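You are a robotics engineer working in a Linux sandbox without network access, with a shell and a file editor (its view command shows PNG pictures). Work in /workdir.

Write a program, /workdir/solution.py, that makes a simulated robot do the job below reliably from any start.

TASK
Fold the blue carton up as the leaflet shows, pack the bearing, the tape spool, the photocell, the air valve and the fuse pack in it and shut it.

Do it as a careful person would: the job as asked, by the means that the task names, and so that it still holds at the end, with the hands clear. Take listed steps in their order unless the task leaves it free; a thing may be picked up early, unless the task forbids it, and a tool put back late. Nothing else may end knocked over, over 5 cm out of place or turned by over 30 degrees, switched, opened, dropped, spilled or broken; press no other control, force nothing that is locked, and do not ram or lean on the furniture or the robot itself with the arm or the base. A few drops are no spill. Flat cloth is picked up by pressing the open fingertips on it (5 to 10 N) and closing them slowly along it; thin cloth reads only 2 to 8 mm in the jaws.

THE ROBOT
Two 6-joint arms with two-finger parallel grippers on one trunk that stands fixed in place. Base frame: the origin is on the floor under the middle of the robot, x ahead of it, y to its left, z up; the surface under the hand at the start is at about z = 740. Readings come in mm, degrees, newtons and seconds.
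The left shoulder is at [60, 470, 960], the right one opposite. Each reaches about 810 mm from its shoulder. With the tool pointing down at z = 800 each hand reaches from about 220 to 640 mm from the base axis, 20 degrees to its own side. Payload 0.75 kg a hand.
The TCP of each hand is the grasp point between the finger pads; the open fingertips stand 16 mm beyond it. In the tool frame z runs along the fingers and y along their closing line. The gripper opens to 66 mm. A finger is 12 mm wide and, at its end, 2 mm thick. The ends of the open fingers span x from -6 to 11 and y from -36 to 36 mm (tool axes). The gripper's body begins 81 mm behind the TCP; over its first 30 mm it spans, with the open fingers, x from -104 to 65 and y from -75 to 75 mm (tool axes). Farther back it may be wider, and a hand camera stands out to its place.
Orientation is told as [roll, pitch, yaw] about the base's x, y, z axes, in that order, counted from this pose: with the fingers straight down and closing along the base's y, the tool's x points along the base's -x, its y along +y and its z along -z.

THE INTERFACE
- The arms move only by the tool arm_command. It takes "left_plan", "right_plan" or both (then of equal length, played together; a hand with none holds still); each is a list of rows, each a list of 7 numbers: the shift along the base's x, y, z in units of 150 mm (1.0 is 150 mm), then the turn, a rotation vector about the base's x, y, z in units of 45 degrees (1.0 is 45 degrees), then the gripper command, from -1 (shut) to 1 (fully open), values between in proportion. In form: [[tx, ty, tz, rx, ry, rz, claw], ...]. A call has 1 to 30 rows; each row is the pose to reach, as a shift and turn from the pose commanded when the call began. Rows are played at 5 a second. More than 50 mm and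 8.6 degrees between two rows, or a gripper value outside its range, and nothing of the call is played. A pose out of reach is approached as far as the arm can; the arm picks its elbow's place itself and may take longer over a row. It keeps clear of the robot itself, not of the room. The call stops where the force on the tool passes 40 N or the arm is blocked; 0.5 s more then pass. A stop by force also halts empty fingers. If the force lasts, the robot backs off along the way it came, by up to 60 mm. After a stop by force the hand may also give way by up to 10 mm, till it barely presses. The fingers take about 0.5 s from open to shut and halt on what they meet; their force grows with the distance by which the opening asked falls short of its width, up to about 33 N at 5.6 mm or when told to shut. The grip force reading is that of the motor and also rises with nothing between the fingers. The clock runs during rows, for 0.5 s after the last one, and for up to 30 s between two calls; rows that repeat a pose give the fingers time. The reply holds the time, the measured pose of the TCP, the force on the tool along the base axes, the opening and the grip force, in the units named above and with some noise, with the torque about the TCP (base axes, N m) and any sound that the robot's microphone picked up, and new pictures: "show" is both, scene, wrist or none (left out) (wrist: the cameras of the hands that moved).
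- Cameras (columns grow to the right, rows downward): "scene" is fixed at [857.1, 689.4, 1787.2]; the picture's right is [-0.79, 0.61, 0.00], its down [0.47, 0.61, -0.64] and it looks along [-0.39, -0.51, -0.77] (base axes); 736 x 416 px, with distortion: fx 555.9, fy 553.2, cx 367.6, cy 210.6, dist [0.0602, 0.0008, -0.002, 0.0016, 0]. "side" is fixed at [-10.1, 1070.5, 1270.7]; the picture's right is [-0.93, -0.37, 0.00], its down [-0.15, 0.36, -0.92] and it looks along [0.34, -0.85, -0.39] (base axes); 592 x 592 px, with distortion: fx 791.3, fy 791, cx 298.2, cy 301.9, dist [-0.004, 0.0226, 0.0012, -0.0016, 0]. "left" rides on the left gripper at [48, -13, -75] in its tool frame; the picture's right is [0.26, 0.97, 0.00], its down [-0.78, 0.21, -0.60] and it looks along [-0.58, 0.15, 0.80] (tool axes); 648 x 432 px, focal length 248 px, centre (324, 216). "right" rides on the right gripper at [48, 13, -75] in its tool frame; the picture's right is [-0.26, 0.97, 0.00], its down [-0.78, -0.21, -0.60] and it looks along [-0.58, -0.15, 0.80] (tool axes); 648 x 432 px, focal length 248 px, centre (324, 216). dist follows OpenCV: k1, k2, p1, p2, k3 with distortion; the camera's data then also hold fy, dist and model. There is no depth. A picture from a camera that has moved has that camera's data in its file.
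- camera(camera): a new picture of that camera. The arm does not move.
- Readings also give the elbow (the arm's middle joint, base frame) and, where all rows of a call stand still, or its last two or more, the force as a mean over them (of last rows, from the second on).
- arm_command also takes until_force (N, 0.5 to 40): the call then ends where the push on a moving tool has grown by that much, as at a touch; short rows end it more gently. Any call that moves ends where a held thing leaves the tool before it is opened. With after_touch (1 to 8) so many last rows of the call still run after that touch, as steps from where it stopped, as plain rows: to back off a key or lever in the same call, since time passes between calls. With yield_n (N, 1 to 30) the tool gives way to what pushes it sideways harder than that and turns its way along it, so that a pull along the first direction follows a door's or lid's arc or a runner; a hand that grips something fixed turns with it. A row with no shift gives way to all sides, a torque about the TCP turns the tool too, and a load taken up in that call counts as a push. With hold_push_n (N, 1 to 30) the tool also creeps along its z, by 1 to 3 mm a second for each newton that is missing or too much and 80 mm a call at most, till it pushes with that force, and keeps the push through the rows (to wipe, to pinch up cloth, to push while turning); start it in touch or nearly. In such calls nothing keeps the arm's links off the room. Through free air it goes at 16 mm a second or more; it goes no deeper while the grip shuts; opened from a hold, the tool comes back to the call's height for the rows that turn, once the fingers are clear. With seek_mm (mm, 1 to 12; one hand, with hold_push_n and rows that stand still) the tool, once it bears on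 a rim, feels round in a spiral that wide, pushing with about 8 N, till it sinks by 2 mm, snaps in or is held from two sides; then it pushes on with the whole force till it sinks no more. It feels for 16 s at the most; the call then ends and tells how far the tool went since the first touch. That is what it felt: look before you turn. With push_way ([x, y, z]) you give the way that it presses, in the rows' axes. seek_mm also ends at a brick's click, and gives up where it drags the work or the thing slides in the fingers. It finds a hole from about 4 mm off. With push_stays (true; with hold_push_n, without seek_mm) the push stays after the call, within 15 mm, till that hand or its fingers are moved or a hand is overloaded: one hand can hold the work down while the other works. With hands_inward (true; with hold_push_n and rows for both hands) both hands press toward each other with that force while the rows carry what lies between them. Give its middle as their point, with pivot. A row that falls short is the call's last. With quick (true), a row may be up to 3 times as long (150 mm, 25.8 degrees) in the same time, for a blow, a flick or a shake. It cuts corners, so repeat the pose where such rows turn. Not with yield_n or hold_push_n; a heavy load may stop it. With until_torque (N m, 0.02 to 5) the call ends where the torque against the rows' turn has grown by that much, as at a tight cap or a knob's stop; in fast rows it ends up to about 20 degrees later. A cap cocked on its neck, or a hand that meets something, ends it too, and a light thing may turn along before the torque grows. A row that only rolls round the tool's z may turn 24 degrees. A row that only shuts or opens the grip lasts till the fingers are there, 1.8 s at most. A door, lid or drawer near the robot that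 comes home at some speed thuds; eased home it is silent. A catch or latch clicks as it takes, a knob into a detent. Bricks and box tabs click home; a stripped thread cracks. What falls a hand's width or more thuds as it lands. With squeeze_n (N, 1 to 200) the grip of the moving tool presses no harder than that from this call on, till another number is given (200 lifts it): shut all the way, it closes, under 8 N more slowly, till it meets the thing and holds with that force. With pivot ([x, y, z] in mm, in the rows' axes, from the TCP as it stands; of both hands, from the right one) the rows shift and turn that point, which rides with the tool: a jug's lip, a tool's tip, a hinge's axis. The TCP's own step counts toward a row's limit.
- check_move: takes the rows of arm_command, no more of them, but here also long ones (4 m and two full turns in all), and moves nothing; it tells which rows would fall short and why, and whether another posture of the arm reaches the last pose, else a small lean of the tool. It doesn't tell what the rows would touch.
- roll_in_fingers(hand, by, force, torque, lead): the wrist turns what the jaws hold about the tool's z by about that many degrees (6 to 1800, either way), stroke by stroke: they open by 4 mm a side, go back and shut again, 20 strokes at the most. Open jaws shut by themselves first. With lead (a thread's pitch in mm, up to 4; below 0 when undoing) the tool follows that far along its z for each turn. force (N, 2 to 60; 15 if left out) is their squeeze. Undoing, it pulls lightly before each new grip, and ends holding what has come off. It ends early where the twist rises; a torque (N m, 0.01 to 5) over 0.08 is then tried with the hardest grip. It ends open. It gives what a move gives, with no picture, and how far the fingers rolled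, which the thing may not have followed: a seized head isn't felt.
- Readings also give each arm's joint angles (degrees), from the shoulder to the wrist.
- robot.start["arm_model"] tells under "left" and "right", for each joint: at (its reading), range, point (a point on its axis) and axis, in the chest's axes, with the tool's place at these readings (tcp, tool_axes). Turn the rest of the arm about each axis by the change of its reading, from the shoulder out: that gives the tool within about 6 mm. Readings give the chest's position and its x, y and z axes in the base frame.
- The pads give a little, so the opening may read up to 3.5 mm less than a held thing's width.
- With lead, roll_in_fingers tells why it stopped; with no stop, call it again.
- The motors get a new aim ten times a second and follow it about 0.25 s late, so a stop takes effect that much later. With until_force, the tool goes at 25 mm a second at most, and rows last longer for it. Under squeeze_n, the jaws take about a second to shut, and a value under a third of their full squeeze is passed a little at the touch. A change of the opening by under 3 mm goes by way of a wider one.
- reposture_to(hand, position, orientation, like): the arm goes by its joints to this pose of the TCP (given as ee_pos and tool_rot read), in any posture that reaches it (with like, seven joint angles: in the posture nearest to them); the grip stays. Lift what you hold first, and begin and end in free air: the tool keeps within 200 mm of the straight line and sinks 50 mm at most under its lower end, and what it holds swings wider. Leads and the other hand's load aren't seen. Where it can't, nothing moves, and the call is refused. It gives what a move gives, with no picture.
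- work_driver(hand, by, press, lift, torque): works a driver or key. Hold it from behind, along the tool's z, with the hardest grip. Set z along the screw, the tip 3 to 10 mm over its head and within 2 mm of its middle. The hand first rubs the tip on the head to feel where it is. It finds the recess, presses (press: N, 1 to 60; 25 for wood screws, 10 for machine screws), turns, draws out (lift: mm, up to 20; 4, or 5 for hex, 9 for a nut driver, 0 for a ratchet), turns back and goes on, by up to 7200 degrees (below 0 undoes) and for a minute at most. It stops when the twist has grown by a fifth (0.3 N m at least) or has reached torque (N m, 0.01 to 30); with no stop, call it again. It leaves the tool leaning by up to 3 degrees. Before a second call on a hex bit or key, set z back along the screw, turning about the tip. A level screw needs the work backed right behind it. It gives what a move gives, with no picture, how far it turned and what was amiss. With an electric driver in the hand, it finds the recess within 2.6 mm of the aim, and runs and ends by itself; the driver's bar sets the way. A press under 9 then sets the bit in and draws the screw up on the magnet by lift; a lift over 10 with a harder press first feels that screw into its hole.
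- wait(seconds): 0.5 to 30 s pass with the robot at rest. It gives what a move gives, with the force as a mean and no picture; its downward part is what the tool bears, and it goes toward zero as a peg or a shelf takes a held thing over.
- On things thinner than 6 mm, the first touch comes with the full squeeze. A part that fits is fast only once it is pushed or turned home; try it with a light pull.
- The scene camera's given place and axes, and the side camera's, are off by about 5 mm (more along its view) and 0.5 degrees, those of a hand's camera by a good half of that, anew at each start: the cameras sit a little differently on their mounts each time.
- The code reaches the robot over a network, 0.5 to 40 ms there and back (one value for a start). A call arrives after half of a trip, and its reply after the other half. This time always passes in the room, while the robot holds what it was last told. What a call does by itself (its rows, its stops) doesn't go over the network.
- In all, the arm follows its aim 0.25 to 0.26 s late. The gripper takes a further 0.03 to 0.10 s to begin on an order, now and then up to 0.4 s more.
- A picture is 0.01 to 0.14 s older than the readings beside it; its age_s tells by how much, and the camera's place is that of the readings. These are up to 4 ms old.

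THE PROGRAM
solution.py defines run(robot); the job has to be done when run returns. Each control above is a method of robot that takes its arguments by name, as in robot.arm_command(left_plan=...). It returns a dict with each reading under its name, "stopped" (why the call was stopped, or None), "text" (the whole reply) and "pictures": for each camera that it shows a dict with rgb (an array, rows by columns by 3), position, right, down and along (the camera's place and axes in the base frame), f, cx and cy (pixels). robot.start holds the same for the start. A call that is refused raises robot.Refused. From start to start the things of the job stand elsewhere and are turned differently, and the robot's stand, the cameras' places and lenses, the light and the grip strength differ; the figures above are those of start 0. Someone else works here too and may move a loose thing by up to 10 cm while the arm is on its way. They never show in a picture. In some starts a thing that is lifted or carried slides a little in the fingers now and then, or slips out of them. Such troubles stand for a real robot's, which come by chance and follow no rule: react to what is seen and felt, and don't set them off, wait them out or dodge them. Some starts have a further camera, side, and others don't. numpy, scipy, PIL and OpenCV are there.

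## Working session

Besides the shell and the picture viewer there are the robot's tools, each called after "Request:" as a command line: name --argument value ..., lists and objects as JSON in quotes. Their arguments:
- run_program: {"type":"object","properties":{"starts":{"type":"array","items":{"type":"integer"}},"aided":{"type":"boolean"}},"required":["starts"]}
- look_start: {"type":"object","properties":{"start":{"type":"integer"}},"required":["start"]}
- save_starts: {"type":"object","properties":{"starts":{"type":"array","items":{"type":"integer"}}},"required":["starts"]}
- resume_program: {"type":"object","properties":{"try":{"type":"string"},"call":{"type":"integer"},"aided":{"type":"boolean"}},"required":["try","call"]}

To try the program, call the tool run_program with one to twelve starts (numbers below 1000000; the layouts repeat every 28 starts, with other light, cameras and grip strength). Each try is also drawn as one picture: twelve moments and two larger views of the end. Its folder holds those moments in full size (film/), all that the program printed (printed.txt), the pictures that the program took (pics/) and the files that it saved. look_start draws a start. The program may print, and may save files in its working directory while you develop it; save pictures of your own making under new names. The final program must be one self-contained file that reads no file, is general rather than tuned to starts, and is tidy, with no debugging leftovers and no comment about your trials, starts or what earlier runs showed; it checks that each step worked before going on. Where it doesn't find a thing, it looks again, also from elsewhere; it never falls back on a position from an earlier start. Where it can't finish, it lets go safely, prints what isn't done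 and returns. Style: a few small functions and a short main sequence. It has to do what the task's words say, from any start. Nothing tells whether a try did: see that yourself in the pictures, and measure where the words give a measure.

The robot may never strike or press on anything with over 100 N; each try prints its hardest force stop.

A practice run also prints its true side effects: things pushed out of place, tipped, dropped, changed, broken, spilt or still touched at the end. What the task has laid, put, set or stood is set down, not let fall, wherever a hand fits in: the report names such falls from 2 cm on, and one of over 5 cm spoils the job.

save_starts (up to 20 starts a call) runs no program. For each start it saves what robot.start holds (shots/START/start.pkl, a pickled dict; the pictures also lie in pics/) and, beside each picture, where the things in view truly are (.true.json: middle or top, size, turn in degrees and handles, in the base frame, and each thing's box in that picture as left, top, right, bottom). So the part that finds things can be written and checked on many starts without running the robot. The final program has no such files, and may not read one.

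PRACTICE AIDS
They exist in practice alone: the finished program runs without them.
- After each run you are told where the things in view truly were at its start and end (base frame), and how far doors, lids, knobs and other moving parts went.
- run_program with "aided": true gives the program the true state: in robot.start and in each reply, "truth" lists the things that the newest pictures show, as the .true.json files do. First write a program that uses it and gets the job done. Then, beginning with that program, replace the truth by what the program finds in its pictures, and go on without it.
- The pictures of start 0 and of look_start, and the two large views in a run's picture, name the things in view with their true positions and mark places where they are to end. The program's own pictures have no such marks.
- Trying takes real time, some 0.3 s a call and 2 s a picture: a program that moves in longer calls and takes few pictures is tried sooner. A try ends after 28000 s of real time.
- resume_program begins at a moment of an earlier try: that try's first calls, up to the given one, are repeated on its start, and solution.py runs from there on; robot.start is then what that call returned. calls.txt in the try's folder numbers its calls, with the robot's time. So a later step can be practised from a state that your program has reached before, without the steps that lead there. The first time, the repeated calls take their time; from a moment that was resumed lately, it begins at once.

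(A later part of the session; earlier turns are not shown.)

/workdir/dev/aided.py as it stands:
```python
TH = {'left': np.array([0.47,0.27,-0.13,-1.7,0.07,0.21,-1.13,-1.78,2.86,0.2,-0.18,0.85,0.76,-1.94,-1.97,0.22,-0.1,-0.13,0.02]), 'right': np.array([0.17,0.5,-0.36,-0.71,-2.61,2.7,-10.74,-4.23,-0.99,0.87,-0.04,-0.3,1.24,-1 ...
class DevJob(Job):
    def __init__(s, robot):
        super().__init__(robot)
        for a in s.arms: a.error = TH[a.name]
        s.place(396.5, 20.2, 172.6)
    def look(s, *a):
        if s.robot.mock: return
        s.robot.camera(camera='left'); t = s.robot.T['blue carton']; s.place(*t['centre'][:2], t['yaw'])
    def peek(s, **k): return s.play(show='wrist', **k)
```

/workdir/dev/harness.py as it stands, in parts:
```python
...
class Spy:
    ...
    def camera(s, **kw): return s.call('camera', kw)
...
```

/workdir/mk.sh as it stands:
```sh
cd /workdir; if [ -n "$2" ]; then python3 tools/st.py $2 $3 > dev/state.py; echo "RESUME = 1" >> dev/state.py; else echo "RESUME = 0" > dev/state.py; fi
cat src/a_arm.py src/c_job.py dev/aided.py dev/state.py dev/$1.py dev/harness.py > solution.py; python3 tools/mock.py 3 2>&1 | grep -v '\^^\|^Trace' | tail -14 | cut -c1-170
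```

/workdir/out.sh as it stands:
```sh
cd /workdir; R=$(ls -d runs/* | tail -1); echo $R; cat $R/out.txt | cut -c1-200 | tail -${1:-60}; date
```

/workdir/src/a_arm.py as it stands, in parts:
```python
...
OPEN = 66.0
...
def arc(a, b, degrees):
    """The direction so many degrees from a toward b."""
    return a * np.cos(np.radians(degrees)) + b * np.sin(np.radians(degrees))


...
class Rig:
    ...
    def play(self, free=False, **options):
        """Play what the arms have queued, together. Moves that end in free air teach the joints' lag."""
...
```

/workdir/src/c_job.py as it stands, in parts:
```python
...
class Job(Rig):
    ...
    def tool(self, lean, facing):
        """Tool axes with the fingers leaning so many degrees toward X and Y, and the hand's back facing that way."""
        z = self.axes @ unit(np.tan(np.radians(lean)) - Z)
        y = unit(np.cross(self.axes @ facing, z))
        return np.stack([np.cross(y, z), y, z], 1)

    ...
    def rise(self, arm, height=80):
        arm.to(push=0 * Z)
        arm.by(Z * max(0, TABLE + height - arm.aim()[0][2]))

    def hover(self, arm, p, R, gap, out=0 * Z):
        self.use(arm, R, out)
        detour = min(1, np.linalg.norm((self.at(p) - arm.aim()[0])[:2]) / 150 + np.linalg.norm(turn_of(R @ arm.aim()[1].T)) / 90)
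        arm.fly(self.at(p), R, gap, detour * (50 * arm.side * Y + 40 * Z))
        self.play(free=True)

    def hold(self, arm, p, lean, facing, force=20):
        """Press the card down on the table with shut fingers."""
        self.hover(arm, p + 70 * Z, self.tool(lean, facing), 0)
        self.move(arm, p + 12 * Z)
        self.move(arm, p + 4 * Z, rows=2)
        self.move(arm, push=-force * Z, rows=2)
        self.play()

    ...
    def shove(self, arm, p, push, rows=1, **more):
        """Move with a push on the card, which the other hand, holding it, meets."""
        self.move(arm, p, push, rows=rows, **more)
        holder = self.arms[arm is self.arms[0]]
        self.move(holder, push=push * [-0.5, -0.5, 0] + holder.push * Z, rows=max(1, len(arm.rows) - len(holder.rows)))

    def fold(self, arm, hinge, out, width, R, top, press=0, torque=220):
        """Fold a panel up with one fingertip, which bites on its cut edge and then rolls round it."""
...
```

```bash
cd /workdir && cat tools/geo.py tools/pv.py tools/calfit.py tools/nl.py tools/mock.py dev/kin.py; cat runs/041/out.txt | tail -30; ls runs/041 runs/041/*/ | head -60
```

```text
import numpy as np,cv2
def ray(c,uv):
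    K=np.array([[c['f'],0,c['cx']],[0,c.get('fy',c['f']),c['cy']],[0,0,1]])
    n=cv2.undistortPoints(np.array(uv,float).reshape(-1,1,2),K,np.array(c.get('dist',[0]*5),float)).reshape(-1,2)
    return n[:,:1]*c['right']+n[:,1:]*c['down']+c['along']
def onz(c,uv,z=740):
    d=ray(c,uv);return c['position']+d*((z-c['position'][2])/d[:,2:])
def proj(c,P):
    P=np.asarray(P,float);d=P-c['position'];z=d@c['along'];x=d@c['right']/z;y=d@c['down']/z
    k=c.get('dist',[0]*5);r2=x*x+y*y;s=1+k[0]*r2+k[1]*r2**2+k[4]*r2**3
    xd=x*s+2*k[2]*x*y+k[3]*(r2+2*x*x);yd=y*s+k[2]*(r2+2*y*y)+2*k[3]*x*y
    return np.stack([c['f']*xd+c['cx'],c.get('fy',c['f'])*yd+c['cy']],-1)
def truth(s):
    import json,glob
    T={}
    for f in glob.glob(f'/workdir/shots/{s}/pics/*.true.json'):
        for t in json.load(open(f))['things']: T[t['name']]=t
    return T
CEN={'right front ear':(120.4,-107.5),'left front ear':(-120.4,-107.5),'right back ear':(120.4,105.2),'left back ear':(-120.4,105.2),'right side':(120.7,0),'left side':(-120.7,0),'front wall':(0,-105.7),'wall top':(0,-133.1),'inner wall':(0,-160.2),'lid':(0,206.3),'right lid wing':(110.5,209.3),'left lid wing':(-110.5,209.3),'lid flap':(0,302.4),'back wall':(0,105.7),'':(0,0)}
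def flatpose(T):
    A=[];B=[]
    for k,v in CEN.items():
        n=('blue carton '+k).strip()
        if n in T: A.append(v);B.append(T[n]['centre'][:2])
    A=np.array(A);B=np.array(B);a=A-A.mean(0);b=B-B.mean(0)
    th=np.arctan2((a[:,0]*b[:,1]-a[:,1]*b[:,0]).sum(),(a*b).sum())
    R=np.array([[np.cos(th),-np.sin(th)],[np.sin(th),np.cos(th)]])
    return (*(B.mean(0)-R@A.mean(0)),th)
import sys,glob,pickle,os,numpy as np,cv2
if os.path.exists('/workdir/tmp/m.png'): os.remove('/workdir/tmp/m.png')
d=sorted(glob.glob(f"/workdir/runs/{os.environ.get('R','')}*"))[-1];L={e['n']:e for e in pickle.load(open(d+'/log.pkl','rb'))}
cols,sc,crop=int(sys.argv[1]),float(sys.argv[2]),sys.argv[3];T=[]
for a in sys.argv[4:]:
    n,*c=a.split(':');P=L[int(n)]['r']['pictures']
    for k in c or P:
        im=P[k]['rgb'][...,::-1]
        if crop!='-': x0,y0,x1,y1=map(int,crop.split(','));im=im[y0:y1,x0:x1]
        im=cv2.resize(im,None,fx=sc,fy=sc,interpolation=cv2.INTER_AREA if sc<1 else cv2.INTER_CUBIC);cv2.putText(im,f"{n} {k} {L[int(n)]['tag']}",(4,14),0,.45,(0,255,255));T.append(im)
h=max(t.shape[0] for t in T);w=max(t.shape[1] for t in T);M=np.zeros((h*-(-len(T)//cols),w*cols,3),np.uint8)
for i,t in enumerate(T): M[i//cols*h:,i%cols*w:][:t.shape[0],:t.shape[1]]=t
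cv2.imwrite('/workdir/tmp/m.png',M)
import sys;sys.path[:0]=['/workdir/tools','/workdir/dev']
from kin import *
from geo import *
from scipy.ndimage import map_coordinates
HALF=np.array([(36,-182.5),(38.5,-185.5),(69,-185.5),(71.5,-182.5),(91,-182.5),(94.5,-136.3),(94.5,-129.6),(96.5,-129.6),(96.5,-80),(100,-80),(100,-138),(132,-138),(142.5,-120),(142.5,-78.3),(144.7,-78.3),(144.7,78.3),(142.5,78.3),(142.5,116),(132,135),(100,135),(100,80),(96.5,80),(96.5,129.7),(92,129.7),(92,137),(105,143),(118,157),(131.5,180),(131.5,261),(92,276),(92,282.9),(86.5,282.9),(75,322)])
def full(H): return np.vstack([H,(H*[-1,1])[::-1]])
def samples(poly,ds=3):
    E=[];Tt=[]
    for i in range(len(poly)):
        L=np.linalg.norm(poly[(i+1)%len(poly)]-poly[i])
        if L<8 or abs(abs(poly[i][0])-98.2)<3 and abs(poly[i][0]-poly[(i+1)%len(poly)][0])<2: continue
        t=np.arange(2.5,L-2.4,ds)/L;E+=[i]*len(t);Tt+=list(t)
    return np.array(E),np.array(Tt)
def pts(poly,E,t):
    a=poly[E];b=poly[(E+1)%len(poly)];d=unit(b-a)
    return a+(b-a)*t[:,None],np.c_[d[:,1],-d[:,0]]
def toW(pose,P,z=743):
    x,y,th=pose;return np.c_[x+np.cos(th)*P[:,0]-np.sin(th)*P[:,1],y+np.sin(th)*P[:,0]+np.cos(th)*P[:,1],np.full(len(P),z)]
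def moved(c,x):
    R=vr(x[3:]);d=dict(c);d['position']=c['position']+x[:3]
    for k in('right','down','along'):d[k]=R@c[k]
    return d
POLY=full(HALF)
M=np.zeros((1600,1200),np.uint8);cv2.fillPoly(M,[np.round((POLY+[300,320])*2).astype(np.int32)],1);M=cv2.morphologyEx(M,cv2.MORPH_CLOSE,np.ones((11,11)))
SDF=(cv2.distanceTransform(1-M,cv2.DIST_L2,5)-cv2.distanceTransform(M,cv2.DIST_L2,5))/2
def fitcam(c,pose,poly=POLY):
    im=cv2.GaussianBlur(c['rgb'].astype(np.float32),(0,0),0.8);ch=(im[...,2]-im[...,0])/(im.sum(2)+30)
    blue=ch>0.09;table=(ch<-0.02)&(im.sum(2)>220)
    n,lab,st,_=cv2.connectedComponentsWithStats(blue.astype(np.uint8));blue=np.isin(lab,[i for i in range(1,n) if st[i,4]>2500])
    edge=blue&(cv2.dilate((~blue).astype(np.uint8),np.ones((3,3)))>0)&(cv2.dilate(table.astype(np.uint8),np.ones((9,9)))>0)
    uv=np.argwhere(edge)[::3,::-1]
    if len(uv)<50: return None
    x0,y0,th=pose
    def f(x):
        P=onz(moved(c,x),uv,743)[:,:2]-[x0,y0];P=P@np.array([[np.cos(th),-np.sin(th)],[np.sin(th),np.cos(th)]])
        return np.r_[map_coordinates(SDF,((P+[300,320])*2).T[::-1],order=1,mode='nearest'),x[:3]/3,x[3:]]
    x=np.zeros(6)
    for sc in(15,4,1.5): x=least_squares(f,x,loss='cauchy',f_scale=sc,diff_step=None,jac=lambda x:np.stack([(f(x+d)-f(x-d))/.2 for d in np.eye(6)*.1],1),max_nfev=20).x
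    B=np.median(im[blue],0);T=np.median(im[table&(cv2.dilate(blue.astype(np.uint8),np.ones((25,25)))>0)],0)
    w=np.linalg.pinv(np.array([B,T]))[:,0];A=im@w
    E,t=samples(poly);P,N=pts(poly,E,t);W=toW(pose,P);Wt=toW(pose,P+np.c_[-N[:,1],N[:,0]]);Wn=toW(pose,P+N)
    for it in range(2):
        cc=moved(c,x);u=proj(cc,W);d=unit(proj(cc,Wt)-u);n=np.c_[d[:,1],-d[:,0]];n*=np.sign(((proj(cc,Wn)-u)*n).sum(1))[:,None]
        s=np.arange(-6,8.1,.5);S=u[:,None]+n[:,None]*s[:,None]
        a=map_coordinates(A,[S[...,1],S[...,0]],order=1,cval=-9);tb=map_coordinates(table.astype(float),[S[...,1],S[...,0]],order=1)
        ins=a[:,:5].mean(1);ok=(a.min(1)>-1)&(ins>.7)&(a[:,-5:].mean(1)<.25)&(tb[:,-2:].mean(1)>.9)&((W-cc['position'])@cc['along']>20)
        off=s[0]-.25+np.clip((a/ins[:,None]-.2)/.6,0,1).sum(1)*.5
        m=(u+n*off[:,None])[ok];n=n[ok]
        if ok.sum()<40: return None
        r=least_squares(lambda x:((proj(moved(c,x),W[ok])-m)*n).sum(1),x,loss='soft_l1',f_scale=.5);x=r.x
    cov=np.linalg.inv(r.jac.T@r.jac)
    return dict(x=x,cov=cov,rms=r.fun.std(),E=E[ok],t=t[ok],m=m,n=n,c={k:v for k,v in c.items() if k!='rgb'},pose=pose)
if __name__=='__main__':
    out=[]
    for run in sys.argv[1:]:
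        s=int(run.split('start')[1]);pose=flatpose(truth(s))
        for i,e in enumerate(pickle.load(open(f'runs/{run}/log.pkl','rb'))):
            for h,c in e['r']['pictures'].items():
                if h in HANDS:
                    F=fitcam(c,pose)
                    if F:
                        F.update(h=h,s=s,i=i,q=joints(e['last'],h),p=np.array(e['last'][h+'_ee_pos']),R=rpy2R(e['last'][h+'_tool_rot']),pc=e['p'][h],Rc=e['R'][h]);out.append(F)
    pickle.dump(out,open('tmp/cal.pkl','wb'))
from calfit import *
np.set_printoptions(precision=2)
D=[F for F in pickle.load(open('tmp/cal2.pkl','rb')) if F['rms']<.3]
H=np.array([[36.1, -182.6], [38.5, -185.7], [69.1, -185.7], [71.6, -182.7], [91.1, -182.7], [93.9, -136.3], [94.5, -129.6], [96.5, -129.6], [96.5, -80.0], [100.0, -80.0], [100.0, -138.0], [133.0, -137.9], [142.9, -118.3], [142.9, -78.2], [144.8, -78.7], [144.4, 78.5], [142.5, 78.0], [142.3, 115.1], [132.3, 134.8], [100.0, 135.0], [100.0, 80.0], [96.5, 80.0], [96.5, 129.7], [92.0, 129.7], [92.1, 136.7], [105.5, 142.2], [118.0, 156.0], [131.5, 180.6], [131.2, 261.0], [92.1, 276.5], [92.0, 282.9], [86.8, 282.7], [74.9, 322.4]])
SD=np.array([1,1,1,2,2,2,4,4,3,.5,.5,2,2,3,3,3,.3,.3,.3]);TH={}
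for s in (3,15):
    for h in HANDS:
        S=[F for F in D if F['s']==s and F['h']==h]
        for F in S: F['W']=toW(F['pose'],pts(full(H),F['E'],F['t'])[0])
        f=lambda th:np.r_[np.concatenate([((proj(true_cam(h,F['c'],F['q'],F['p'],F['R'],th),F['W'])-F['m'])*F['n']).sum(1) for F in S]),th/SD]
        r=least_squares(f,np.zeros(19));r=least_squares(f,r.x,loss='soft_l1');print(s,h,r.fun.std(),r.x);TH[s,h]=r.x
pickle.dump(TH,open('tmp/th.pkl','wb'))
L=pickle.load(open('runs/005_start3/log.pkl','rb'));h='left'
for e in L[64:73]:
    q=joints(e['r'],h);P,A,p,R=chain(h,q);J=np.cross(A,p+16*R[:,2]-P)/1000
    print(q-ik(h,e['p'][h],e['R'][h]),J@[0,0,1],e['r']['left_ft_force'],e['r']['left_moment'],true_fk(h,q,TH[3,h])[0])
import sys,os,pickle;sys.path[:0]=['/workdir/tools','/workdir/dev']
from kin import *
import geo,runpy
from scipy.optimize import nnls
def dist(A,B):
    D=(A[:,None]-B[None]).reshape(-1,3);w=nnls(np.vstack([D.T,np.full(len(D),1e4)]),[0,0,0,1e4])[0];return np.linalg.norm(w@D)
def check(q,g,n,seen):
    H={h:[P@fk(h,q[h])[1].T+fk(h,q[h])[0] for P in hand_parts(h,g[h])] for h in HANDS};m=[]
    for h in HANDS:
        for i,P in enumerate(H[h]):
            if P[:,0].min()<185 and (d:=dist(P,box((0,172),(-600,600),(790,833))))<10: m.append((f'{h} platform',d,i))
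            if i>1 and P[:,2].min()<715: m.append((f'{h} table',0,i))
    for i,A in enumerate(H['left']):
        for j,B in enumerate(H['right']):
            if (A.min(0)<B.max(0)+12).all() and (B.min(0)<A.max(0)+12).all() and (d:=dist(A,B))<12: m.append(('hands',d,(i,j)))
    for k,d,i in m: seen[n,k]=min(seen.get((n,k),(99,)),(round(float(d)),i))
SEEN={}
class Mock:
    class Refused(Exception): pass
    def __init__(s,n):
        s.start=pickle.load(open(f'/workdir/shots/{n}/start.pkl','rb'));s.start['truth']=list(geo.truth(n).values())
        s.q={h:joints(s.start,h) for h in HANDS};s.g={h:66 for h in HANDS};s.t=0;s.n=0
    def rep(s):
        s.n+=1;r=dict(s.start,pictures={},text='clock',clock=round(s.t,1))
        for h in HANDS:
            p,R=fk(h,s.q[h]);r[h+'_ee_pos']=list(p);r[h+'_tool_rot']=list(R2rpy(R));r[h+'_joint angles']=list(np.insert(s.q[h],2,0));r[h+'_gripper_width']=s.g[h]
        return r
    def arm_command(s,**k):
        n=len(k.get('left_plan') or k['right_plan']);tr={h:[(s.q[h],s.g[h])]*n for h in HANDS}
        for h in HANDS:
            if h+'_plan' in k:
                p,R=fk(h,s.q[h]);pp,RR=p,R;n=len(k[h+'_plan'])
                for i,w in enumerate(np.array(k[h+'_plan'])):
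                    p1,R1=p+w[:3]*150,vr(w[3:6]*45)@R
                    assert np.linalg.norm(p1-pp)<=50 and np.linalg.norm(rv(R1@RR.T))<=8.6
                    q=ik(h,p1,R1,s.q[h]);pp,RR=p1,R1
                    if abs(q-s.q[h]).max()>22 or q[2]<22: print('MOCK call',s.n+1,h,'jump/stretch',s.q[h],q)
                    s.q[h]=q;s.g[h]=(w[6]+1)*33;tr[h][i]=(q,s.g[h])
        seen=SEEN
        for i in range(n): check({h:tr[h][i][0] for h in HANDS},{h:tr[h][i][1] for h in HANDS},s.n+1,seen)
        s.t+=n*.2+.5;return s.rep()
    def reposture_to(s,hand,position,orientation,like):
        s.q[hand]=ik(hand,np.array(position),rpy2R(orientation));return s.rep()
    def wait(s,seconds): return s.rep()
    def camera(s,camera): s.n+=1;return s.start
os.chdir('/workdir/tmp');open('out.txt','w');m=Mock(int(sys.argv[1]));runpy.run_path('/workdir/solution.py')['run'](m);print('ok',m.n,'calls',round(m.t),'s');[print(*list(SEEN.items())[i:i+4]) for i in range(0,len(SEEN),4)]
import pickle, time
import numpy as np, cv2
from scipy.spatial.transform import Rotation as Rot
from scipy.optimize import least_squares
np.set_printoptions(precision=1, suppress=True, linewidth=200)
HANDS = ('left', 'right')
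SIDE = {'left': 1, 'right': -1}
R0 = np.diag([-1., 1., -1.])
def rpy2R(rpy): return Rot.from_euler('xyz', rpy, degrees=True).as_matrix() @ R0
def R2rpy(R): return Rot.from_matrix(R @ R0).as_euler('xyz', degrees=True)
def unit(v):
    v = np.asarray(v, float); return v/np.linalg.norm(v, axis=-1, keepdims=True)
def rot(axis, deg):
    a = {'x':[1,0,0],'y':[0,1,0],'z':[0,0,1]}[axis] if isinstance(axis,str) else axis
    return cv2.Rodrigues(unit(a)*np.radians(deg))[0]
def rv(R): return np.degrees(Rot.from_matrix(R).as_rotvec())
def vr(v): return cv2.Rodrigues(np.radians(np.asarray(v, float)))[0]
FLANGE = np.diag([1., 1., 1.])
LIM = np.array([[-175,175],[-104,70],[2,178],[-175,175],[-105,126],[-175,175.]])
def chain(h, q):
    """joint points, joint axes, TCP and tool axes"""
    s = SIDE[h]; p = np.array([60., 470*s, 960]); R = np.eye(3); P = []; A = []
    for a, ax, d in zip(q, ([0,0,-s],[0,1,0],[0,1,0],[0,0,-s],[0,1,0],[0,0,-s]), ([0,0,0],[59.55,0,300],[0,0,200],[0,0,100],[0,0,104.7],[0,0,95])):
        P.append(p); A.append(R@ax); R = R@rot(ax, a); p = p+R@d
    return np.array(P), np.array(A), p, R
def fk(h, q): return chain(h, q)[2:]
def ik(h, p, R, near=None):
    s = SIDE[h]; w = p-199.7*R[:,2]-[60, 470*s, 960]
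    a, b, d = np.hypot(59.55, 300), 300., np.linalg.norm(w)
    if d > a+b-0.5: return None
    off = np.degrees(np.arctan2(59.55, 300)); head = np.degrees(np.arctan2(w[1], w[0]))
    q2 = np.degrees(np.arccos(w[2]/d)-np.arccos((a*a+d*d-b*b)/(2*a*d)))-off
    q3 = 180-np.degrees(np.arccos((a*a+b*b-d*d)/(2*a*b)))+off
    M = (rot('z', head)@rot('y', q2+q3)).T@R
    q5 = np.degrees(np.arccos(np.clip(M[2,2],-1,1))); q4 = np.degrees(np.arctan2(M[1,2], M[0,2])); q6 = np.degrees(np.arctan2(M[2,1], -M[2,0]))
    wrap = lambda x: (x+180) % 360-180
    Q = np.array([[-s*head, q2, q3, -s*q4, q5, -s*q6], [-s*head, q2, q3, wrap(-s*q4+180), -q5, wrap(-s*q6+180)]])
    return Q[0] if near is None else Q[np.argmin(np.abs(Q-near).sum(1))]
def joints(r, h): return np.delete(np.array(r[h+'_joint angles'], float), 2)
def grav(h, q):
    P, A, p, R = chain(h, q); t = np.zeros(6)
    for c, f in (((P[1]+P[2])/2, 2), ((P[2]+P[4])/2, 3), (P[4]+R[:,2]*100-R[:,0]*12, 6)):
        t[:f] += (np.cross(c-P[:f], [0,0,-0.8*9.81e-3])*A[:f]).sum(1)
    return t
def true_fk(h, q, th):
    P, A, p, R = chain(h, q+th[:6])
    p = p+unit(P[2]-P[1])*th[11]+unit(P[4]-P[2])*th[12]
    T = vr([th[9], th[10], 0])
    return P[0]+th[6:9]+T@(p-P[0]), T@R
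def true_ik(h, p, R, th, near=None):
    p1, R1 = p, R
    for i in range(3):
        q = ik(h, p1, R1, near)
        if q is None: return None
        q = q-th[:6]; p2, R2 = true_fk(h, q, th); p1 = p1+p-p2; R1 = R@R2.T@R1
    return q
def true_pose(h, q, p, R, th):
    (p0, R1), (p1, R2) = fk(h, q), true_fk(h, q, th)
    return p+p1-p0, R2@R1.T@R
def true_cam(h, c, q, p, R, th):
    pt, Rt = true_pose(h, q, p, R, th); d = dict(c)
    d['position'] = pt+Rt@(R.T@(c['position']-p)+th[13:16]); M = Rt@vr(th[16:19])@R.T
    for k in ('right','down','along'): d[k] = M@c[k]
    return d
def box(x, y, z): return np.array([(a, b, c) for a in x for b in y for c in z], float)
def hand_parts(h, g):
    f = np.vstack([box((-1.5,9.5),(0,2),(16,)), box((-26,20),(0,22),(-48,)), box((-26,26),(0,22),(-57,))]); c = box((-20,20),(0,28),(-57,-81))
    d405 = box((-22,22),(-22,22),(-14,14))@rot('y', 25).T+[-84,0,-114]
    return [(k+[0,g/2,0])*[1,s,1] for k in (f, c) for s in (1,-1)]+[box((-22,22),(-75,75),(-81,-100)), box((32,65),np.array([-16,16])-13*SIDE[h],(-68,-100)), d405, box((-60,30),(-25,25),(-95,-140)), box((-30,30),(-30,30),(-140,-220))]cat: runs/041/out.txt: No such file or directory
ls: cannot access 'runs/041': No such file or directory
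ls: cannot access 'runs/041/*/': No such file or directory
```

View /workdir/start0/pics/000_scene.png

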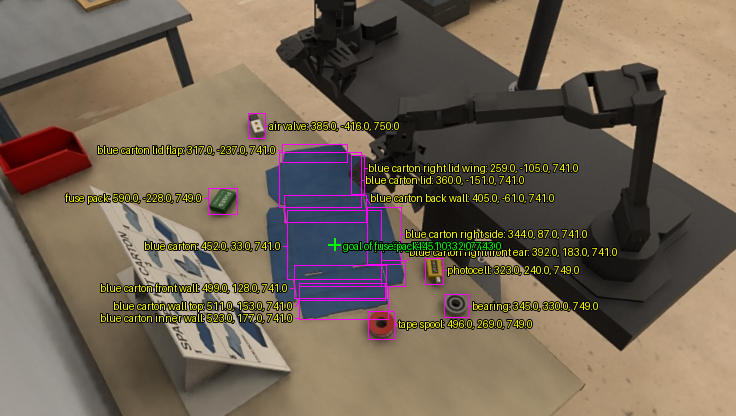

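```bash
cd /workdir && ls runs | tail -12; sh out.sh 50; cat runs/038*/out.txt | cut -c1-160 | tail -42; ls runs/041*/ runs/041*/film
```

```text
030_start3
031_start3
032_start3
033_start3
034_start3
035_start3
036_start3
037_start3
038_start3
039_start3
040_start3
041_start3
runs/041_start3
134 main r 30,236,101 e 0,-1,-0 F -6,-4,-4 w66/0
135 hover l -51,-80,120 e -1,-0,2 F 6,-2,2 w0/26
136 hold l -52,-80,53 e -2,0,1 F -1,-1,13 w0/26
137 main r 30,-34,112 e -0,0,0 F 7,12,1 w66/0 [388, 75, 742, -179, 0] l=63
138 look lbe=90
139 main r 28,-43,98 e -2,-1,2 F 2,7,6 w66/0 [388, 76, 743, -179, 1] l=70
140 look [388, 76, 744, -179, 2]
141 main r 29,-46,86 e -1,1,1 F 6,11,2 w66/0 [388, 76, 742, -179, 0] iw=100 l=76
143 main r 29,-49,71 e -1,2,0 F 8,13,4 w66/0 l=82
145 main r 28,-53,52 e -2,2,-1 F 7,10,3 w66/0 [388, 76, 741, -179, 0] l=90
147 main r 28,-54,48 e -2,1,0 F 8,12,4 w66/0 l=92
149 main r 28,-54,47 e -2,1,-0 F 0,3,13 w66/0
150 main r 28,-54,122 e -2,0,2 F -1,-0,-5 w66/0 lf=95 l=68
152 main l -53,-81,122 e -2,-2,2 F -0,0,-4 w0/26
154 main l=66
clock 311.6
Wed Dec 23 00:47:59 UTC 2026
109 hover r 140,250,70 e -0,0,0 F -2,0,3 w66/0
110 hover r 138,250,32 e 0,-0,1 F 3,2,3 w66/0
111 fold r 137,248,2 e -0,-2,1 F 4,-0,11 w66/0
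112 fold r 131,251,1 e -0,1,-1 F 17,3,3 w66/2 l 2,207,2 e -1,3,-2 F -7,0,20 w0/25
113 fold r 105,260,28 e -15,9,-1 F 4,-1,-7 w66/1 l 2,207,2 e -1,3,-1 F -3,-4,20 w0/26 rlw=72 lf=82
114 fold r 137,251,16 e -2,-0,0 F -5,-2,-5 w66/0 l 2,207,2 e -1,3,-2 F -1,-1,22 w0/26 [389, 75, 741, -179, 0] rlw=34
115 hover r 136,249,32 e -2,-1,1 F -3,-3,-6 w66/0
116 fold r 138,251,-1 e 0,1,-2 F 2,3,9 w66/0
117 fold r 116,255,2 e -15,5,3 F 9,1,4 w66/2 l 2,207,2 e -1,3,-2 F -3,-8,23 w0/26
118 fold r 59,248,9 e 2,-2,5 F 13,8,24 w32/3 l 2,207,2 e -1,3,-2 F -5,4,18 w0/26 [389, 75, 742, -179, 0] rlw=168 lf=80
119 fold r 105,249,64 e -0,-1,-1 F -5,-3,-6 w30/0 l 2,207,2 e -1,3,-2 F 4,-6,22 w0/26 rlw=87 lf=82
120 hover l 0,-10,70 e 0,0,-0 F -1,1,3 w0/26
121 hold l 0,-9,4 e 0,1,-0 F 0,-2,21 w0/26
122 look [389, 75, 741, -179, 0]
123 hover r 1,292,69 e 1,-0,-1 F 7,4,1 w66/0
124 hover r 0,286,40 e 0,-4,9 F 2,1,18 w66/0
125 fold r 1,292,-1 e 1,1,-2 F -5,-2,13 w66/0
126 fold r 3,285,-1 e 3,1,-0 F 11,22,6 w66/0 l -1,-9,4 e 0,1,-0 F 2,-10,23 w0/26
127 fold r 3,241,108 e 1,2,-1 F 2,12,5 w66/0 l -1,-9,4 e 0,1,-0 F -0,-6,22 w0/26 lf=96 l=44
128 fold r 3,284,59 e 1,1,0 F -8,-5,-2 w66/0 l -1,-9,4 e 0,1,-0 F 2,-3,22 w0/25 l=14
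129 main r 3,289,24 e 3,1,-1 F 5,2,4 w66/0 l -1,-9,4 e -0,1,-0 F 2,-2,20 w0/26
130 main r 2,14,168 e 2,-1,-1 F 8,10,-1 w66/0 l -1,-9,4 e -0,1,-0 F -0,-1,23 w0/25 l=43 bw=81 lbe=89
132 main r -1,211,134 e -1,0,2 F -8,-4,-1 w66/0 l -1,-9,4 e -0,1,-0 F -1,-1,23 w0/26 l=19 lbe=84
clock 289.8
runs/041_start3/:
calls.txt
film
film.png
log.pkl
out.txt
pics
printed.txt
solution.py

runs/041_start3/film:
00_290s.png
01_290s.png
02_306s.png
03_306s.png
04_306s.png
05_306s.png
06_312s.png
07_312s.png
08_312s.png
09_312s.png
10_312s.png
11_312s.png
```

```bash
cd /workdir && python3 tools/pv.py 3 0.75 - 137 141 149 150 154 155; cat runs/041_start3/printed.txt | head; ls pics; cat shots/3/pics/000_scene.true.json | python3 -m json.tool | head -150 | tr -d ' \n' | cut -c1-3000
```

```text
{"time_s":0.0,"things":[{"name":"bluecarton","centre":[396.0,20.0,741.0],"size":[193.0,163.0,3.0],"yaw":173.0,"tilt":0,"foot_top_z":[740.0,743.0],"box":[282,215,377,291]},{"name":"bearing","centre":[374.0,360.0,749.0],"size":[47.0,47.0,18.0],"yaw":-137.0,"tilt":0,"foot_top_z":[740.0,758.0],"box":[410,341,434,366]},{"name":"bluecartoninside","top":[396.0,19.0,743.0],"size":[166.0,126.0],"yaw":173.0},{"name":"tapespool","centre":[529.0,282.0,749.0],"size":[54.0,54.0,18.0],"yaw":66.0,"tilt":0,"foot_top_z":[740.0,758.0],"box":[326,350,352,380]},{"name":"photocell","centre":[266.0,235.0,749.0],"size":[60.0,32.0,19.0],"yaw":-103.0,"tilt":0,"foot_top_z":[740.0,759.0],"box":[413,273,434,299]},{"name":"airvalve","centre":[468.0,-368.0,750.0],"size":[78.0,26.0,21.0],"yaw":-5.0,"tilt":0,"foot_top_z":[740.0,761.0],"box":[226,162,256,180]},{"name":"fusepack","centre":[299.0,-407.0,749.0],"size":[60.0,
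```

View /workdir/tmp/m.png

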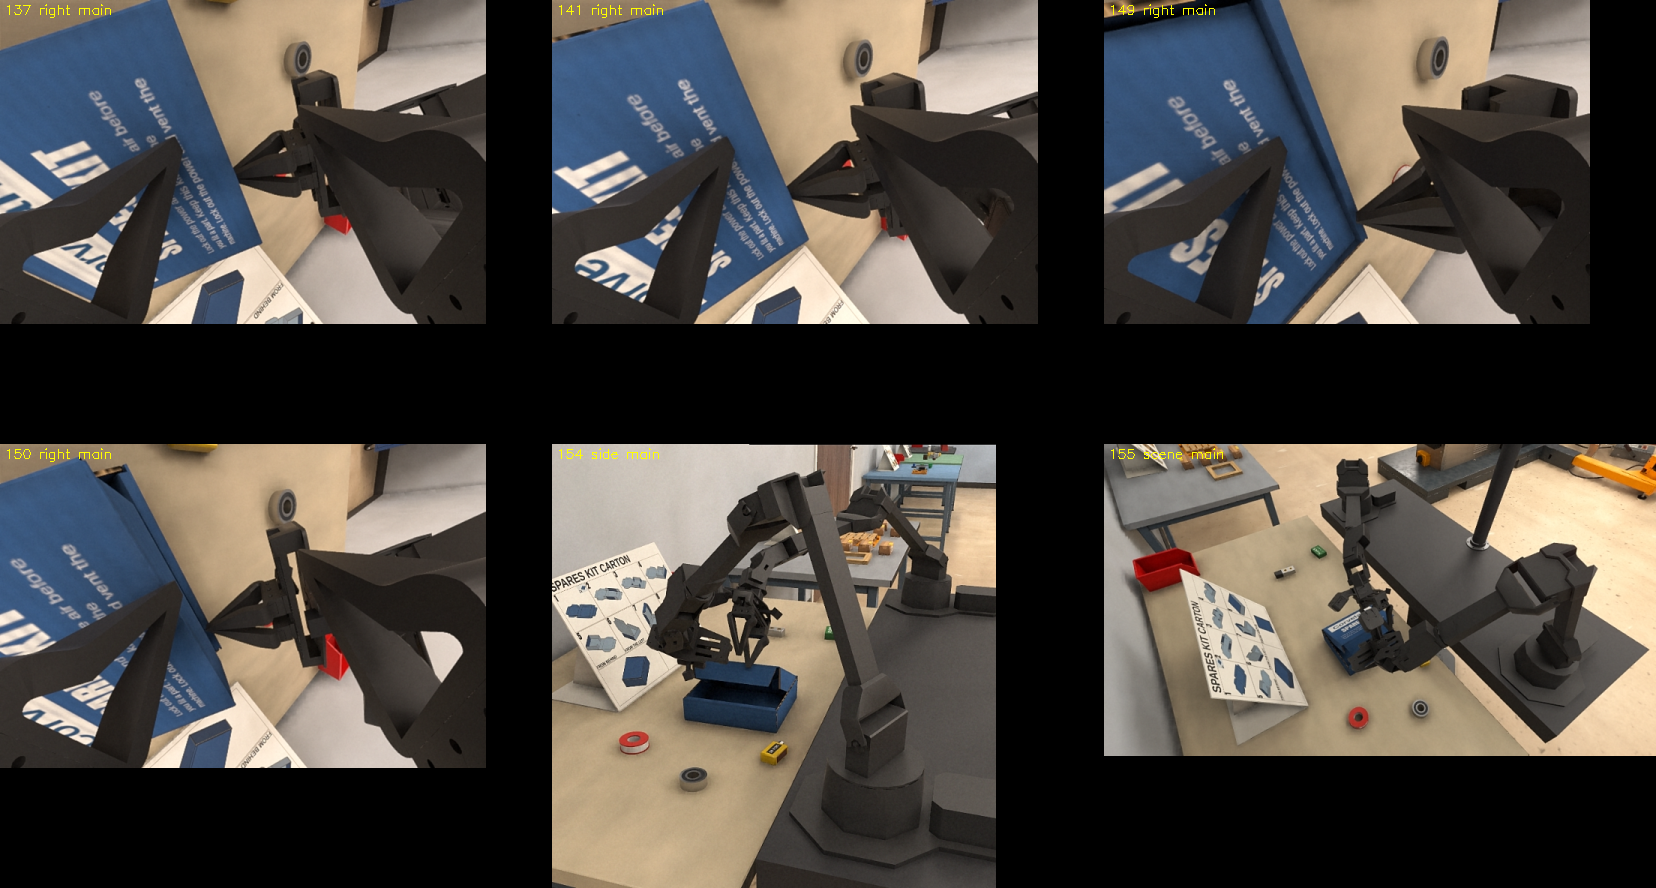

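```bash
cd /workdir && cat runs/036*/out.txt | cut -c1-170 | tail -34; cat runs/037*/out.txt | cut -c1-170 | tail -12;  cat runs/033*/out.txt | cut -c1-170 | tail -60
```

```text
84 hover r 137,249,32 e -0,-1,1 F -2,0,2 w66/0
85 pry r 140,251,-1 e 2,1,-2 F 3,4,11 w66/0
86 pry r 130,253,-1 e -2,3,0 F 17,9,12 w66/0 l -0,206,2 e -0,1,-2 F -8,-5,22 w0/26
87 pry r 94,267,28 e -22,14,-1 F -0,1,-5 w66/0 l -0,208,2 e -0,3,-2 F -7,-2,21 w0/26 [389, 75, 742, -179, 0] rlw=8
88 sweep r 60,255,8 e  F 4,2,4 w30/0 l -1,208,2 e  F 1,-2,20 w0/26
89 sweep r 61,254,1 e 3,4,-3 F 6,7,15 w31/1 l -1,208,2 e -1,3,-2 F 1,-1,20 w0/26
90 sweep r 61,253,1 e 3,3,-3 F 5,5,12 w30/1
91 sweep r 100,251,66 e 1,1,-1 F -4,-2,-5 w30/0 l -1,208,2 e -1,3,-2 F 2,-5,21 w0/26
92 hover r -137,251,30 e 1,1,-1 F 9,2,2 w66/0
93 pry r -137,252,-1 e 0,2,-2 F 8,4,12 w65/0
94 pry r -134,253,-1 e -2,3,0 F -23,-1,-5 w66/0 l -0,208,2 e -0,3,-2 F 9,3,21 w0/26
95 pry r -119,254,31 e 1,1,2 F -19,-1,6 w66/0 l -0,208,2 e -0,3,-2 F 8,0,19 w0/26 llw=50
96 sweep r -54,249,8 e  F -4,-2,5 w30/0 l -0,208,2 e  F 2,-1,22 w0/26 [390, 75, 742, -179, 0] llw=172
97 sweep r -55,249,7 e 3,-1,3 F 4,4,20 w28/0 l -0,208,2 e -0,3,-2 F -0,2,18 w0/25
98 sweep r -55,249,7 e 3,-1,3 F 4,5,20 w28/0
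99 sweep r -99,250,67 e -0,-0,1 F 1,-1,-4 w30/0 l -0,208,2 e -0,3,-2 F 2,-2,20 w0/26 llw=97
101 hover r -40,328,31 e -0,-0,0 F -7,-3,-5 w66/0
102 pry r -38,328,-1 e 2,-1,-2 F -3,-0,12 w65/0
103 pry r -39,324,-1 e 1,2,-0 F 10,20,6 w66/1 l 2,207,2 e -0,3,-2 F -3,-7,21 w0/25 [389, 75, 742, -179, 0]
104 pry r -39,306,34 e -0,-5,4 F 2,11,4 w66/1 l 2,207,2 e -0,3,-2 F -2,-6,20 w0/26 lf=60
105 sweep r -37,248,9 e  F 5,4,5 w30/0 l 2,207,2 e  F 3,-3,19 w0/26 lf=169
106 sweep r -38,248,7 e 2,-1,3 F 11,8,20 w31/0 l 2,207,2 e -1,3,-2 F 1,-1,19 w0/26 lf=172
107 sweep r -38,248,7 e 2,-1,3 F 9,6,19 w31/0
108 sweep r -40,289,68 e 0,-1,1 F -4,-1,-4 w30/0 l 2,207,2 e -0,3,-2 F 3,-3,21 w0/26 lf=95
109 hover l -1,-10,70 e -1,0,0 F -6,6,-4 w0/26
110 hold l 1,-13,4 e 1,-3,-0 F 5,-6,30 w0/26
111 look [390, 74, 741, -179, 0]
113 hover r -0,289,32 e -0,-1,1 F -6,-4,-4 w66/0
114 pry r 2,290,-1 e 2,-0,-2 F 4,1,12 w65/0
115 pry r 1,285,-1 e 1,0,-0 F 5,12,8 w66/2 l 1,-14,4 e 1,-3,-0 F 6,-13,26 w0/26
116 pry r 2,251,107 e 0,-4,0 F -2,3,-4 w66/1 l 1,-14,4 e 1,-3,-0 F 5,-10,28 w0/26 l=25
117 main r -1,290,17 e -1,-0,2 F 3,2,3 w66/0 l 1,-13,4 e 1,-2,-0 F 6,-6,32 w0/26 [390, 73, 741, -179, 0] l=3
118 main r 5,62,187 e 5,-3,1 F 8,7,-1 w66/0 l 1,-13,4 e 1,-2,-0 F 6,-9,27 w0/26 [391, 73, 741, -179, 0] l=7
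clock 258.9
         ~~~~^^^^^
  File "solution.py", line 397, in main
    j.fold(B, 129.7*Y, Y, 155, R, 45)
    ~~~~~~^^^^^^^^^^^^^^^^^^^^^^^^^^^
  File "solution.py", line 292, in fold
    self.play()
    ~~~~~~~~~^^
  File "solution.py", line 195, in play
    raise Failed("the arm was stopped")
<run_path>.Failed: the arm was stopped

clock 275.9
13 hover r 150,40,34 e -1,0,3 F -1,-2,3 w66/0
14 pry r 151,40,-0 e -0,0,-1 F -1,-0,11 w66/0
15 pry r 143,41,0 e -2,1,0 F 17,6,5 w66/0 l -10,-9,3 e 0,1,-1 F -3,-8,25 w0/26 [400, 11, 741, 177, 0]
16 pry r 130,45,31 e 4,4,-6 F 14,3,0 w66/0 l -11,-9,3 e -1,1,-1 F -5,-3,21 w0/26 [401, 10, 741, 178, 0] rs=40
17 sweep r 119,42,36 e -0,2,-1 F 6,2,-5 w59/3 l -11,-9,3 e -1,1,-1 F -1,-3,22 w0/26 [402, 10, 741, 178, 0] rs=57
18 sweep r 83,41,46 e -2,1,1 F 8,5,2 w31/2 l -11,-9,3 e -1,1,-1 F -3,-2,24 w0/25 rs=103
19 sweep r 55,41,24 e 0,1,11 F 13,20,27 w31/3 l -12,-10,3 e -2,0,-1 F 4,-4,23 w0/26 [402, 11, 741, 178, 0] rs=149 rbe=-31 rfe=-31
20 sweep r 51,40,16 e -4,0,3 F 8,8,27 w30/1 rs=162 rbe=-79 rfe=-79
21 sweep r 109,40,74 e 1,0,-1 F 0,0,-5 w30/0 l -12,-10,3 e -2,0,-1 F 0,0,24 w0/26 rs=84 rbe=-38 rfe=-38
23 hover r -151,40,31 e -0,0,-0 F 11,8,2 w66/0
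24 pry r -151,41,1 e -0,1,-0 F -1,-0,11 w65/0
25 pry r -144,41,1 e 1,1,-0 F -16,-1,-2 w66/0 l -9,-10,3 e -2,0,-1 F 13,-2,23 w0/26
26 pry r -127,43,37 e -1,2,-1 F -22,-4,4 w66/0 l -8,-10,3 e -1,1,-1 F 15,-4,23 w0/26 [402, 11, 741, 177, 0] ls=50
27 sweep r -112,33,35 e 8,-7,-2 F -15,-7,-5 w59/2 l -8,-10,3 e -1,1,-1 F 4,-0,21 w0/25 ls=70
28 sweep r -79,35,41 e 7,-5,-3 F -13,-8,-4 w30/2 l -8,-10,3 e -1,1,-1 F 9,-3,23 w0/26 ls=115
29 sweep r -71,45,23 e -16,5,10 F -8,-1,13 w30/1 l -8,-10,3 e -1,1,-1 F 5,-3,22 w0/26 ls=141 lbe=-12 lfe=-12
30 sweep r -74,50,17 e -19,10,4 F -13,-2,23 w31/6 ls=147 lbe=-28 lfe=-28
31 sweep r -107,41,74 e 1,1,-1 F -0,-1,-5 w30/0 l -8,-10,3 e -1,1,-1 F 1,-2,24 w0/26 ls=78 lbe=-10 lfe=-10
33 hover r -140,94,69 e 0,0,-2 F -10,-8,-5 w66/0
34 ear r -84,36,12 e -1,1,1 F 10,6,3 w20/0 lbe=165 ls=65
35 ear r -54,93,80 e -0,-0,0 F 1,-0,-5 w20/0 [402, 10, 741, 177, 0] lbe=84 lfe=-9
36 hover r 140,92,71 e -1,-1,0 F -5,-8,-3 w66/0
37 ear r 70,39,11 e -12,5,-0 F -9,-5,1 w19/0 rbe=172 rs=82
38 ear r 52,94,79 e -2,1,-1 F -1,0,-5 w20/0 rbe=90
39 hover l -1,-189,130 e -1,1,-0 F -6,5,-2 w66/0
40 hover r -1,42,69 e -1,2,-1 F 6,5,2 w0/26
41 hold r -1,41,3 e -1,1,-1 F 4,7,25 w0/26
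42 hover l -140,-94,71 e 1,-0,-0 F 10,-3,2 w66/0
43 ear l -80,-35,12 e -0,0,1 F 10,-5,3 w20/0 [402, 12, 741, 177, 0] lfe=161
44 ear l -53,-95,81 e -0,-2,1 F -0,0,-4 w20/0 lfe=82
45 hover l -134,-30,70 e 1,-0,-0 F 11,-6,1 w66/0
46 erect l -98,-28,37 e 0,2,1 F -12,5,-3 w66/0 ls=92
47 erect l -122,-31,81 e -2,-1,1 F -1,2,-5 w66/0 ls=78
48 hover l 140,-92,71 e -1,1,-0 F -4,6,-4 w66/0
49 ear l 81,-34,12 e 1,2,1 F -6,5,-5 w20/0 rfe=170 rs=69
50 ear l 51,-94,82 e -2,-1,2 F -1,2,-4 w20/0 rfe=87
51 hover l 133,-30,70 e -2,0,0 F 3,-5,1 w66/0
52 erect l 96,-31,37 e -2,-1,1 F 5,-5,3 w66/0 rs=92
53 erect l 120,-29,82 e -0,1,2 F 0,-0,-5 w66/0 rs=85
56 hover l 0,-190,30 e 0,-1,-1 F -1,0,2 w66/0
57 pry l -1,-190,2 e -1,-1,1 F -0,-2,19 w66/0
58 pry r -1,42,2 e -1,1,-2 F 5,14,24 w0/26 l 1,-181,2 e 1,1,0 F 5,-12,2 w66/1
59 pry r -1,42,3 e -1,1,-1 F 4,9,21 w0/26 l 14,-127,80 e 13,18,1 F 1,-1,-4 w66/0 [403, 12, 741, 177, 0] fw=6 wt=-2
60 roll r -1,41,3 e -1,0,-1 F 6,4,21 w0/26 l -2,-201,46 e -2,-1,1 F -7,4,-3 w66/0
61 hover l -0,-191,13 e -0,0,0 F -2,0,3 w0/26
62 roll r -2,41,3 e -2,0,-1 F 2,6,25 w0/26 l 5,-81,94 e 5,7,2 F 6,-5,1 w0/26 [403, 13, 741, 177, 0]
63 roll r -2,41,3 e -2,0,-1 F 1,4,26 w0/26 l 6,-54,69 e 6,-1,-10 F 5,-5,1 w38/0 iw=-1
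64 roll r -2,41,3 e -2,0,-1 F -0,2,24 w0/26 l 3,-47,49 e 3,-3,-11 F 6,-6,1 w45/0
65 roll r -2,41,3 e -2,0,-1 F 0,2,23 w0/26 l 3,-49,28 e 3,-4,-10 F 5,-7,2 w42/0
66 roll r -2,41,3 e -2,0,-1 F 1,2,24 w0/26 l 5,-57,16 e 5,-5,-12 F 0,1,2 w34/0
67 roll r -2,41,3 e -2,0,-1 F -1,0,23 w0/26 l 5,-67,8 e 5,-5,-11 F -1,1,2 w22/0
68 roll r -2,41,3 e -2,0,-1 F -0,1,23 w0/26 l 1,-74,14 e 1,-0,-1 F -6,8,-5 w10/0
69 roll r -2,41,3 e -2,0,-1 F 0,1,23 w0/25 l -1,-73,15 e -1,0,-0 F 6,-6,1 w0/26
70 roll l -2,-73,15 e -2,0,0 F -3,3,0 w40/0
71 roll l -2,-72,83 e -2,1,3 F -1,-0,-5 w40/0
clock 148.5
```

```bash
cd /workdir && cat > dev/f8.py <<'EOF'
def lidp(w, l, r, f=0, s=0):
    return 81.6*Y+1.5*Z+48.1*arc(Y,Z,w)+r*arc(Y,Z,w+l)+s*arc(Y,Z,w+l+f)+1.5*arc(Y,Z,w+l+f-90)
def raise_lid(j):
    F, B = j.front, j.back
    j.shove(B, 335*Y-40*X+40*Z, 0*Z); j.rise(B); j.play()
    j.hover(B, 140*X+250*Y+70*Z, j.tool(-8*X-42*Y, -Y), OPEN, X)
    for top in (45, 175): j.fold(B, 92*X+250*Y, X, 39.4, j.tool(-8*X-42*Y, -Y), top)
    R = j.tool(-15*Y+8*X, -X)
    j.rise(B); j.hover(B, 335*Y-40*X+70*Z, R, OPEN, Y)
    j.fold(B, 282.9*Y-40*X, Y, 39.5, R, 125)
    j.rise(F, 120)
    j.hold(F, -10*Y, 20*Y-10*X, -X, 17)
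    j.look()
    j.robot.camera(camera='side')
def main(j):
    raise_lid(j)
EOF
sh mk.sh f8 036 104
```

```text
ok 125 calls 49 s
```

Request:
resume_program --try "036_start3" --call 104 --aided true

```text
start 3: the program ran to its end; ended at 276 s after 22 calls; force stops 0; side effects: kit box is still touched; picture: runs/042_start3/film.png
truly, at the start (base frame, mm): blue carton middle [396.0, 20.0, 741.0], turned 173.0 degrees; bearing middle [374.0, 360.0, 749.0], turned -137.0 degrees; blue carton inside top [396.0, 19.0, 743.0], turned 173.0 degrees; tape spool middle [529.0, 282.0, 749.0], turned 66.0 degrees; photocell middle [266.0, 235.0, 749.0], turned -103.0 degrees; air valve middle [468.0, -368.0, 750.0], turned -5.0 degrees; fuse pack middle [299.0, -407.0, 749.0], turned -82.0 degrees; blue carton right front ear middle [291.0, 142.0, 741.0], turned to -0.0 degrees (shut 90.0, open 0.0); blue carton front wall middle [410.0, 125.0, 741.0], turned to -0.0 degrees (shut 90.0, open 0.0); blue carton wall top middle [414.0, 152.0, 741.0], turned to -0.0 degrees (shut 90.0, open 0.0); blue carton inner wall middle [417.0, 179.0, 741.0], turned to 0.0 degrees (shut 90.0, open 0.0); blue carton right side middle [277.0, 36.0, 741.0], turned to 0.0 degrees (shut 90.0, open 0.0); blue carton right lid wing middle [260.0, -173.0, 741.0], turned to 0.0 degrees (shut 90.0, open 0.0); blue carton lid middle [370.0, -184.0, 741.0], turned to 0.0 degrees (shut 90.0, open 0.0); blue carton back wall middle [383.0, -85.0, 741.0], turned to -0.0 degrees (shut 90.0, open 0.0); blue carton right back ear middle [263.0, -68.0, 741.0], turned to 0.0 degrees (shut 90.0, open 0.0)
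truly, at the end (base frame, mm): blue carton middle [388.0, 75.0, 741.0], turned -179.0 degrees; bearing middle [374.0, 360.0, 749.0], turned -137.0 degrees; blue carton inside top [388.0, 74.0, 743.0], turned -179.0 degrees; tape spool middle [529.0, 282.0, 749.0], turned 66.0 degrees; photocell middle [266.0, 235.0, 749.0], turned -103.0 degrees; air valve middle [468.0, -368.0, 750.0], turned -5.0 degrees; fuse pack middle [299.0, -407.0, 749.0], turned -82.0 degrees; blue carton inner wall middle [387.0, 150.0, 767.0], turned to 99.9 degrees (shut 90.0, open 0.0); blue carton front wall middle [387.0, 157.0, 766.0], turned to 89.5 degrees (shut 90.0, open 0.0); blue carton wall top middle [387.0, 154.0, 790.0], turned to 79.0 degrees (shut 90.0, open 0.0); blue carton lid flap middle [394.0, -215.0, 760.0], turned to 67.1 degrees (shut 90.0, open 0.0); blue carton left side middle [485.0, 77.0, 766.0], turned to 89.5 degrees (shut 90.0, open 0.0); blue carton right side middle [292.0, 73.0, 766.0], turned to 89.7 degrees (shut 90.0, open 0.0); blue carton left back ear middle [460.0, -4.0, 766.0], turned to 84.0 degrees (shut 90.0, open 0.0); blue carton left lid wing middle [483.0, -132.0, 760.0], turned to 96.5 degrees (shut 90.0, open 0.0); blue carton right back ear middle [320.0, -4.0, 766.0], turned to 90.3 degrees (shut 90.0, open 0.0)
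truly, parts that move: blue carton right front ear turns from 90 (shut) to 0 (open) degrees: -0 at the start, -0 to 89.6 on the way, 89.6 at the end; blue carton front wall turns from 90 (shut) to 0 (open) degrees: -0 at the start, -0 to 89.7 on the way, 89.5 at the end; blue carton wall top turns from 90 (shut) to 0 (open) degrees: -0 at the start, -0 to 79.5 on the way, 79 at the end; blue carton inner wall turns from 90 (shut) to 0 (open) degrees: 0 at the start, 0 to 100.9 on the way, 99.9 at the end; blue carton right side turns from 90 (shut) to 0 (open) degrees: 0 at the start, 0 to 89.8 on the way, 89.7 at the end; blue carton right lid wing turns from 90 (shut) to 0 (open) degrees: 0 at the start, 0 to 172 on the way, 88.9 at the end; blue carton lid turns from 90 (shut) to 0 (open) degrees: 0 at the start, -0.1 to 0.1 on the way, 0 at the end; blue carton back wall turns from 90 (shut) to 0 (open) degrees: -0 at the start, -0.2 to 0.3 on the way, 0.1 at the end
```

```bash
cd /workdir && sh out.sh
```

```text
runs/042_start3
105 raise_lid r -41,336,80 e -1,1,0 F -1,0,-5 w66/0 l 2,207,2 e -0,3,-2 F 5,-8,23 w0/25
106 hover r 139,251,70 e -1,1,0 F -1,-1,2 w66/0
107 hover r 138,251,31 e 0,1,0 F 3,3,3 w66/0
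108 fold r 137,253,-1 e -0,3,-2 F 4,4,8 w66/0
109 fold r 131,252,-1 e -1,2,-0 F 17,6,7 w66/2 l 2,207,2 e -1,3,-2 F -10,2,22 w0/26
110 fold r 105,258,28 e -15,7,1 F 6,-1,-3 w66/1 l 2,207,2 e -1,3,-2 F -5,-3,19 w0/26 [389, 74, 742, -179, 0] rlw=72 lf=29
111 fold r 136,250,14 e -2,-1,0 F -5,-4,-5 w66/0 l 2,207,2 e -1,3,-2 F 2,-2,21 w0/26 rlw=34
112 hover r 136,249,32 e -1,-1,1 F -4,-3,-7 w66/0
113 fold r 139,251,-1 e 1,1,-2 F 5,9,14 w66/1
114 fold r 112,255,3 e -19,5,4 F 6,2,3 w66/1 l 2,207,2 e -1,3,-2 F -7,-2,20 w0/26
115 fold r 58,251,6 e 1,1,2 F 11,7,18 w30/3 l 2,207,2 e -1,3,-2 F -1,3,18 w0/26 rlw=172
116 fold r 105,251,63 e 0,1,-1 F -4,-2,-5 w30/0 l 2,207,2 e -1,3,-2 F 2,-1,19 w0/26 rlw=89
117 hover r -41,335,70 e -1,-0,-0 F 7,4,0 w66/0
118 hover r -41,328,32 e -1,-1,1 F -1,-1,2 w66/0
119 fold r -38,330,-1 e 2,2,-2 F 2,3,13 w66/0
120 fold r -31,298,1 e 9,-24,2 F 6,7,3 w66/1 l 2,207,2 e -1,3,-2 F 1,-9,22 w0/26
121 fold r -36,260,28 e 4,-4,-1 F 7,6,4 w30/0 l 2,207,2 e -1,3,-2 F 3,-4,20 w0/26 [388, 75, 742, -179, 0] lf=134
122 fold r -37,303,65 e 0,-0,1 F -8,-4,-4 w30/0 l 2,207,2 e -1,3,-2 F 2,-3,19 w0/26 lf=67
123 hover l 0,-10,69 e 0,0,-1 F 0,-0,3 w0/26
124 hold l -0,-9,4 e -0,1,-0 F -1,-1,20 w0/26
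125 look [388, 75, 741, -179, 0]
clock 275.9
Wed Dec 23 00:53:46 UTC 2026
```

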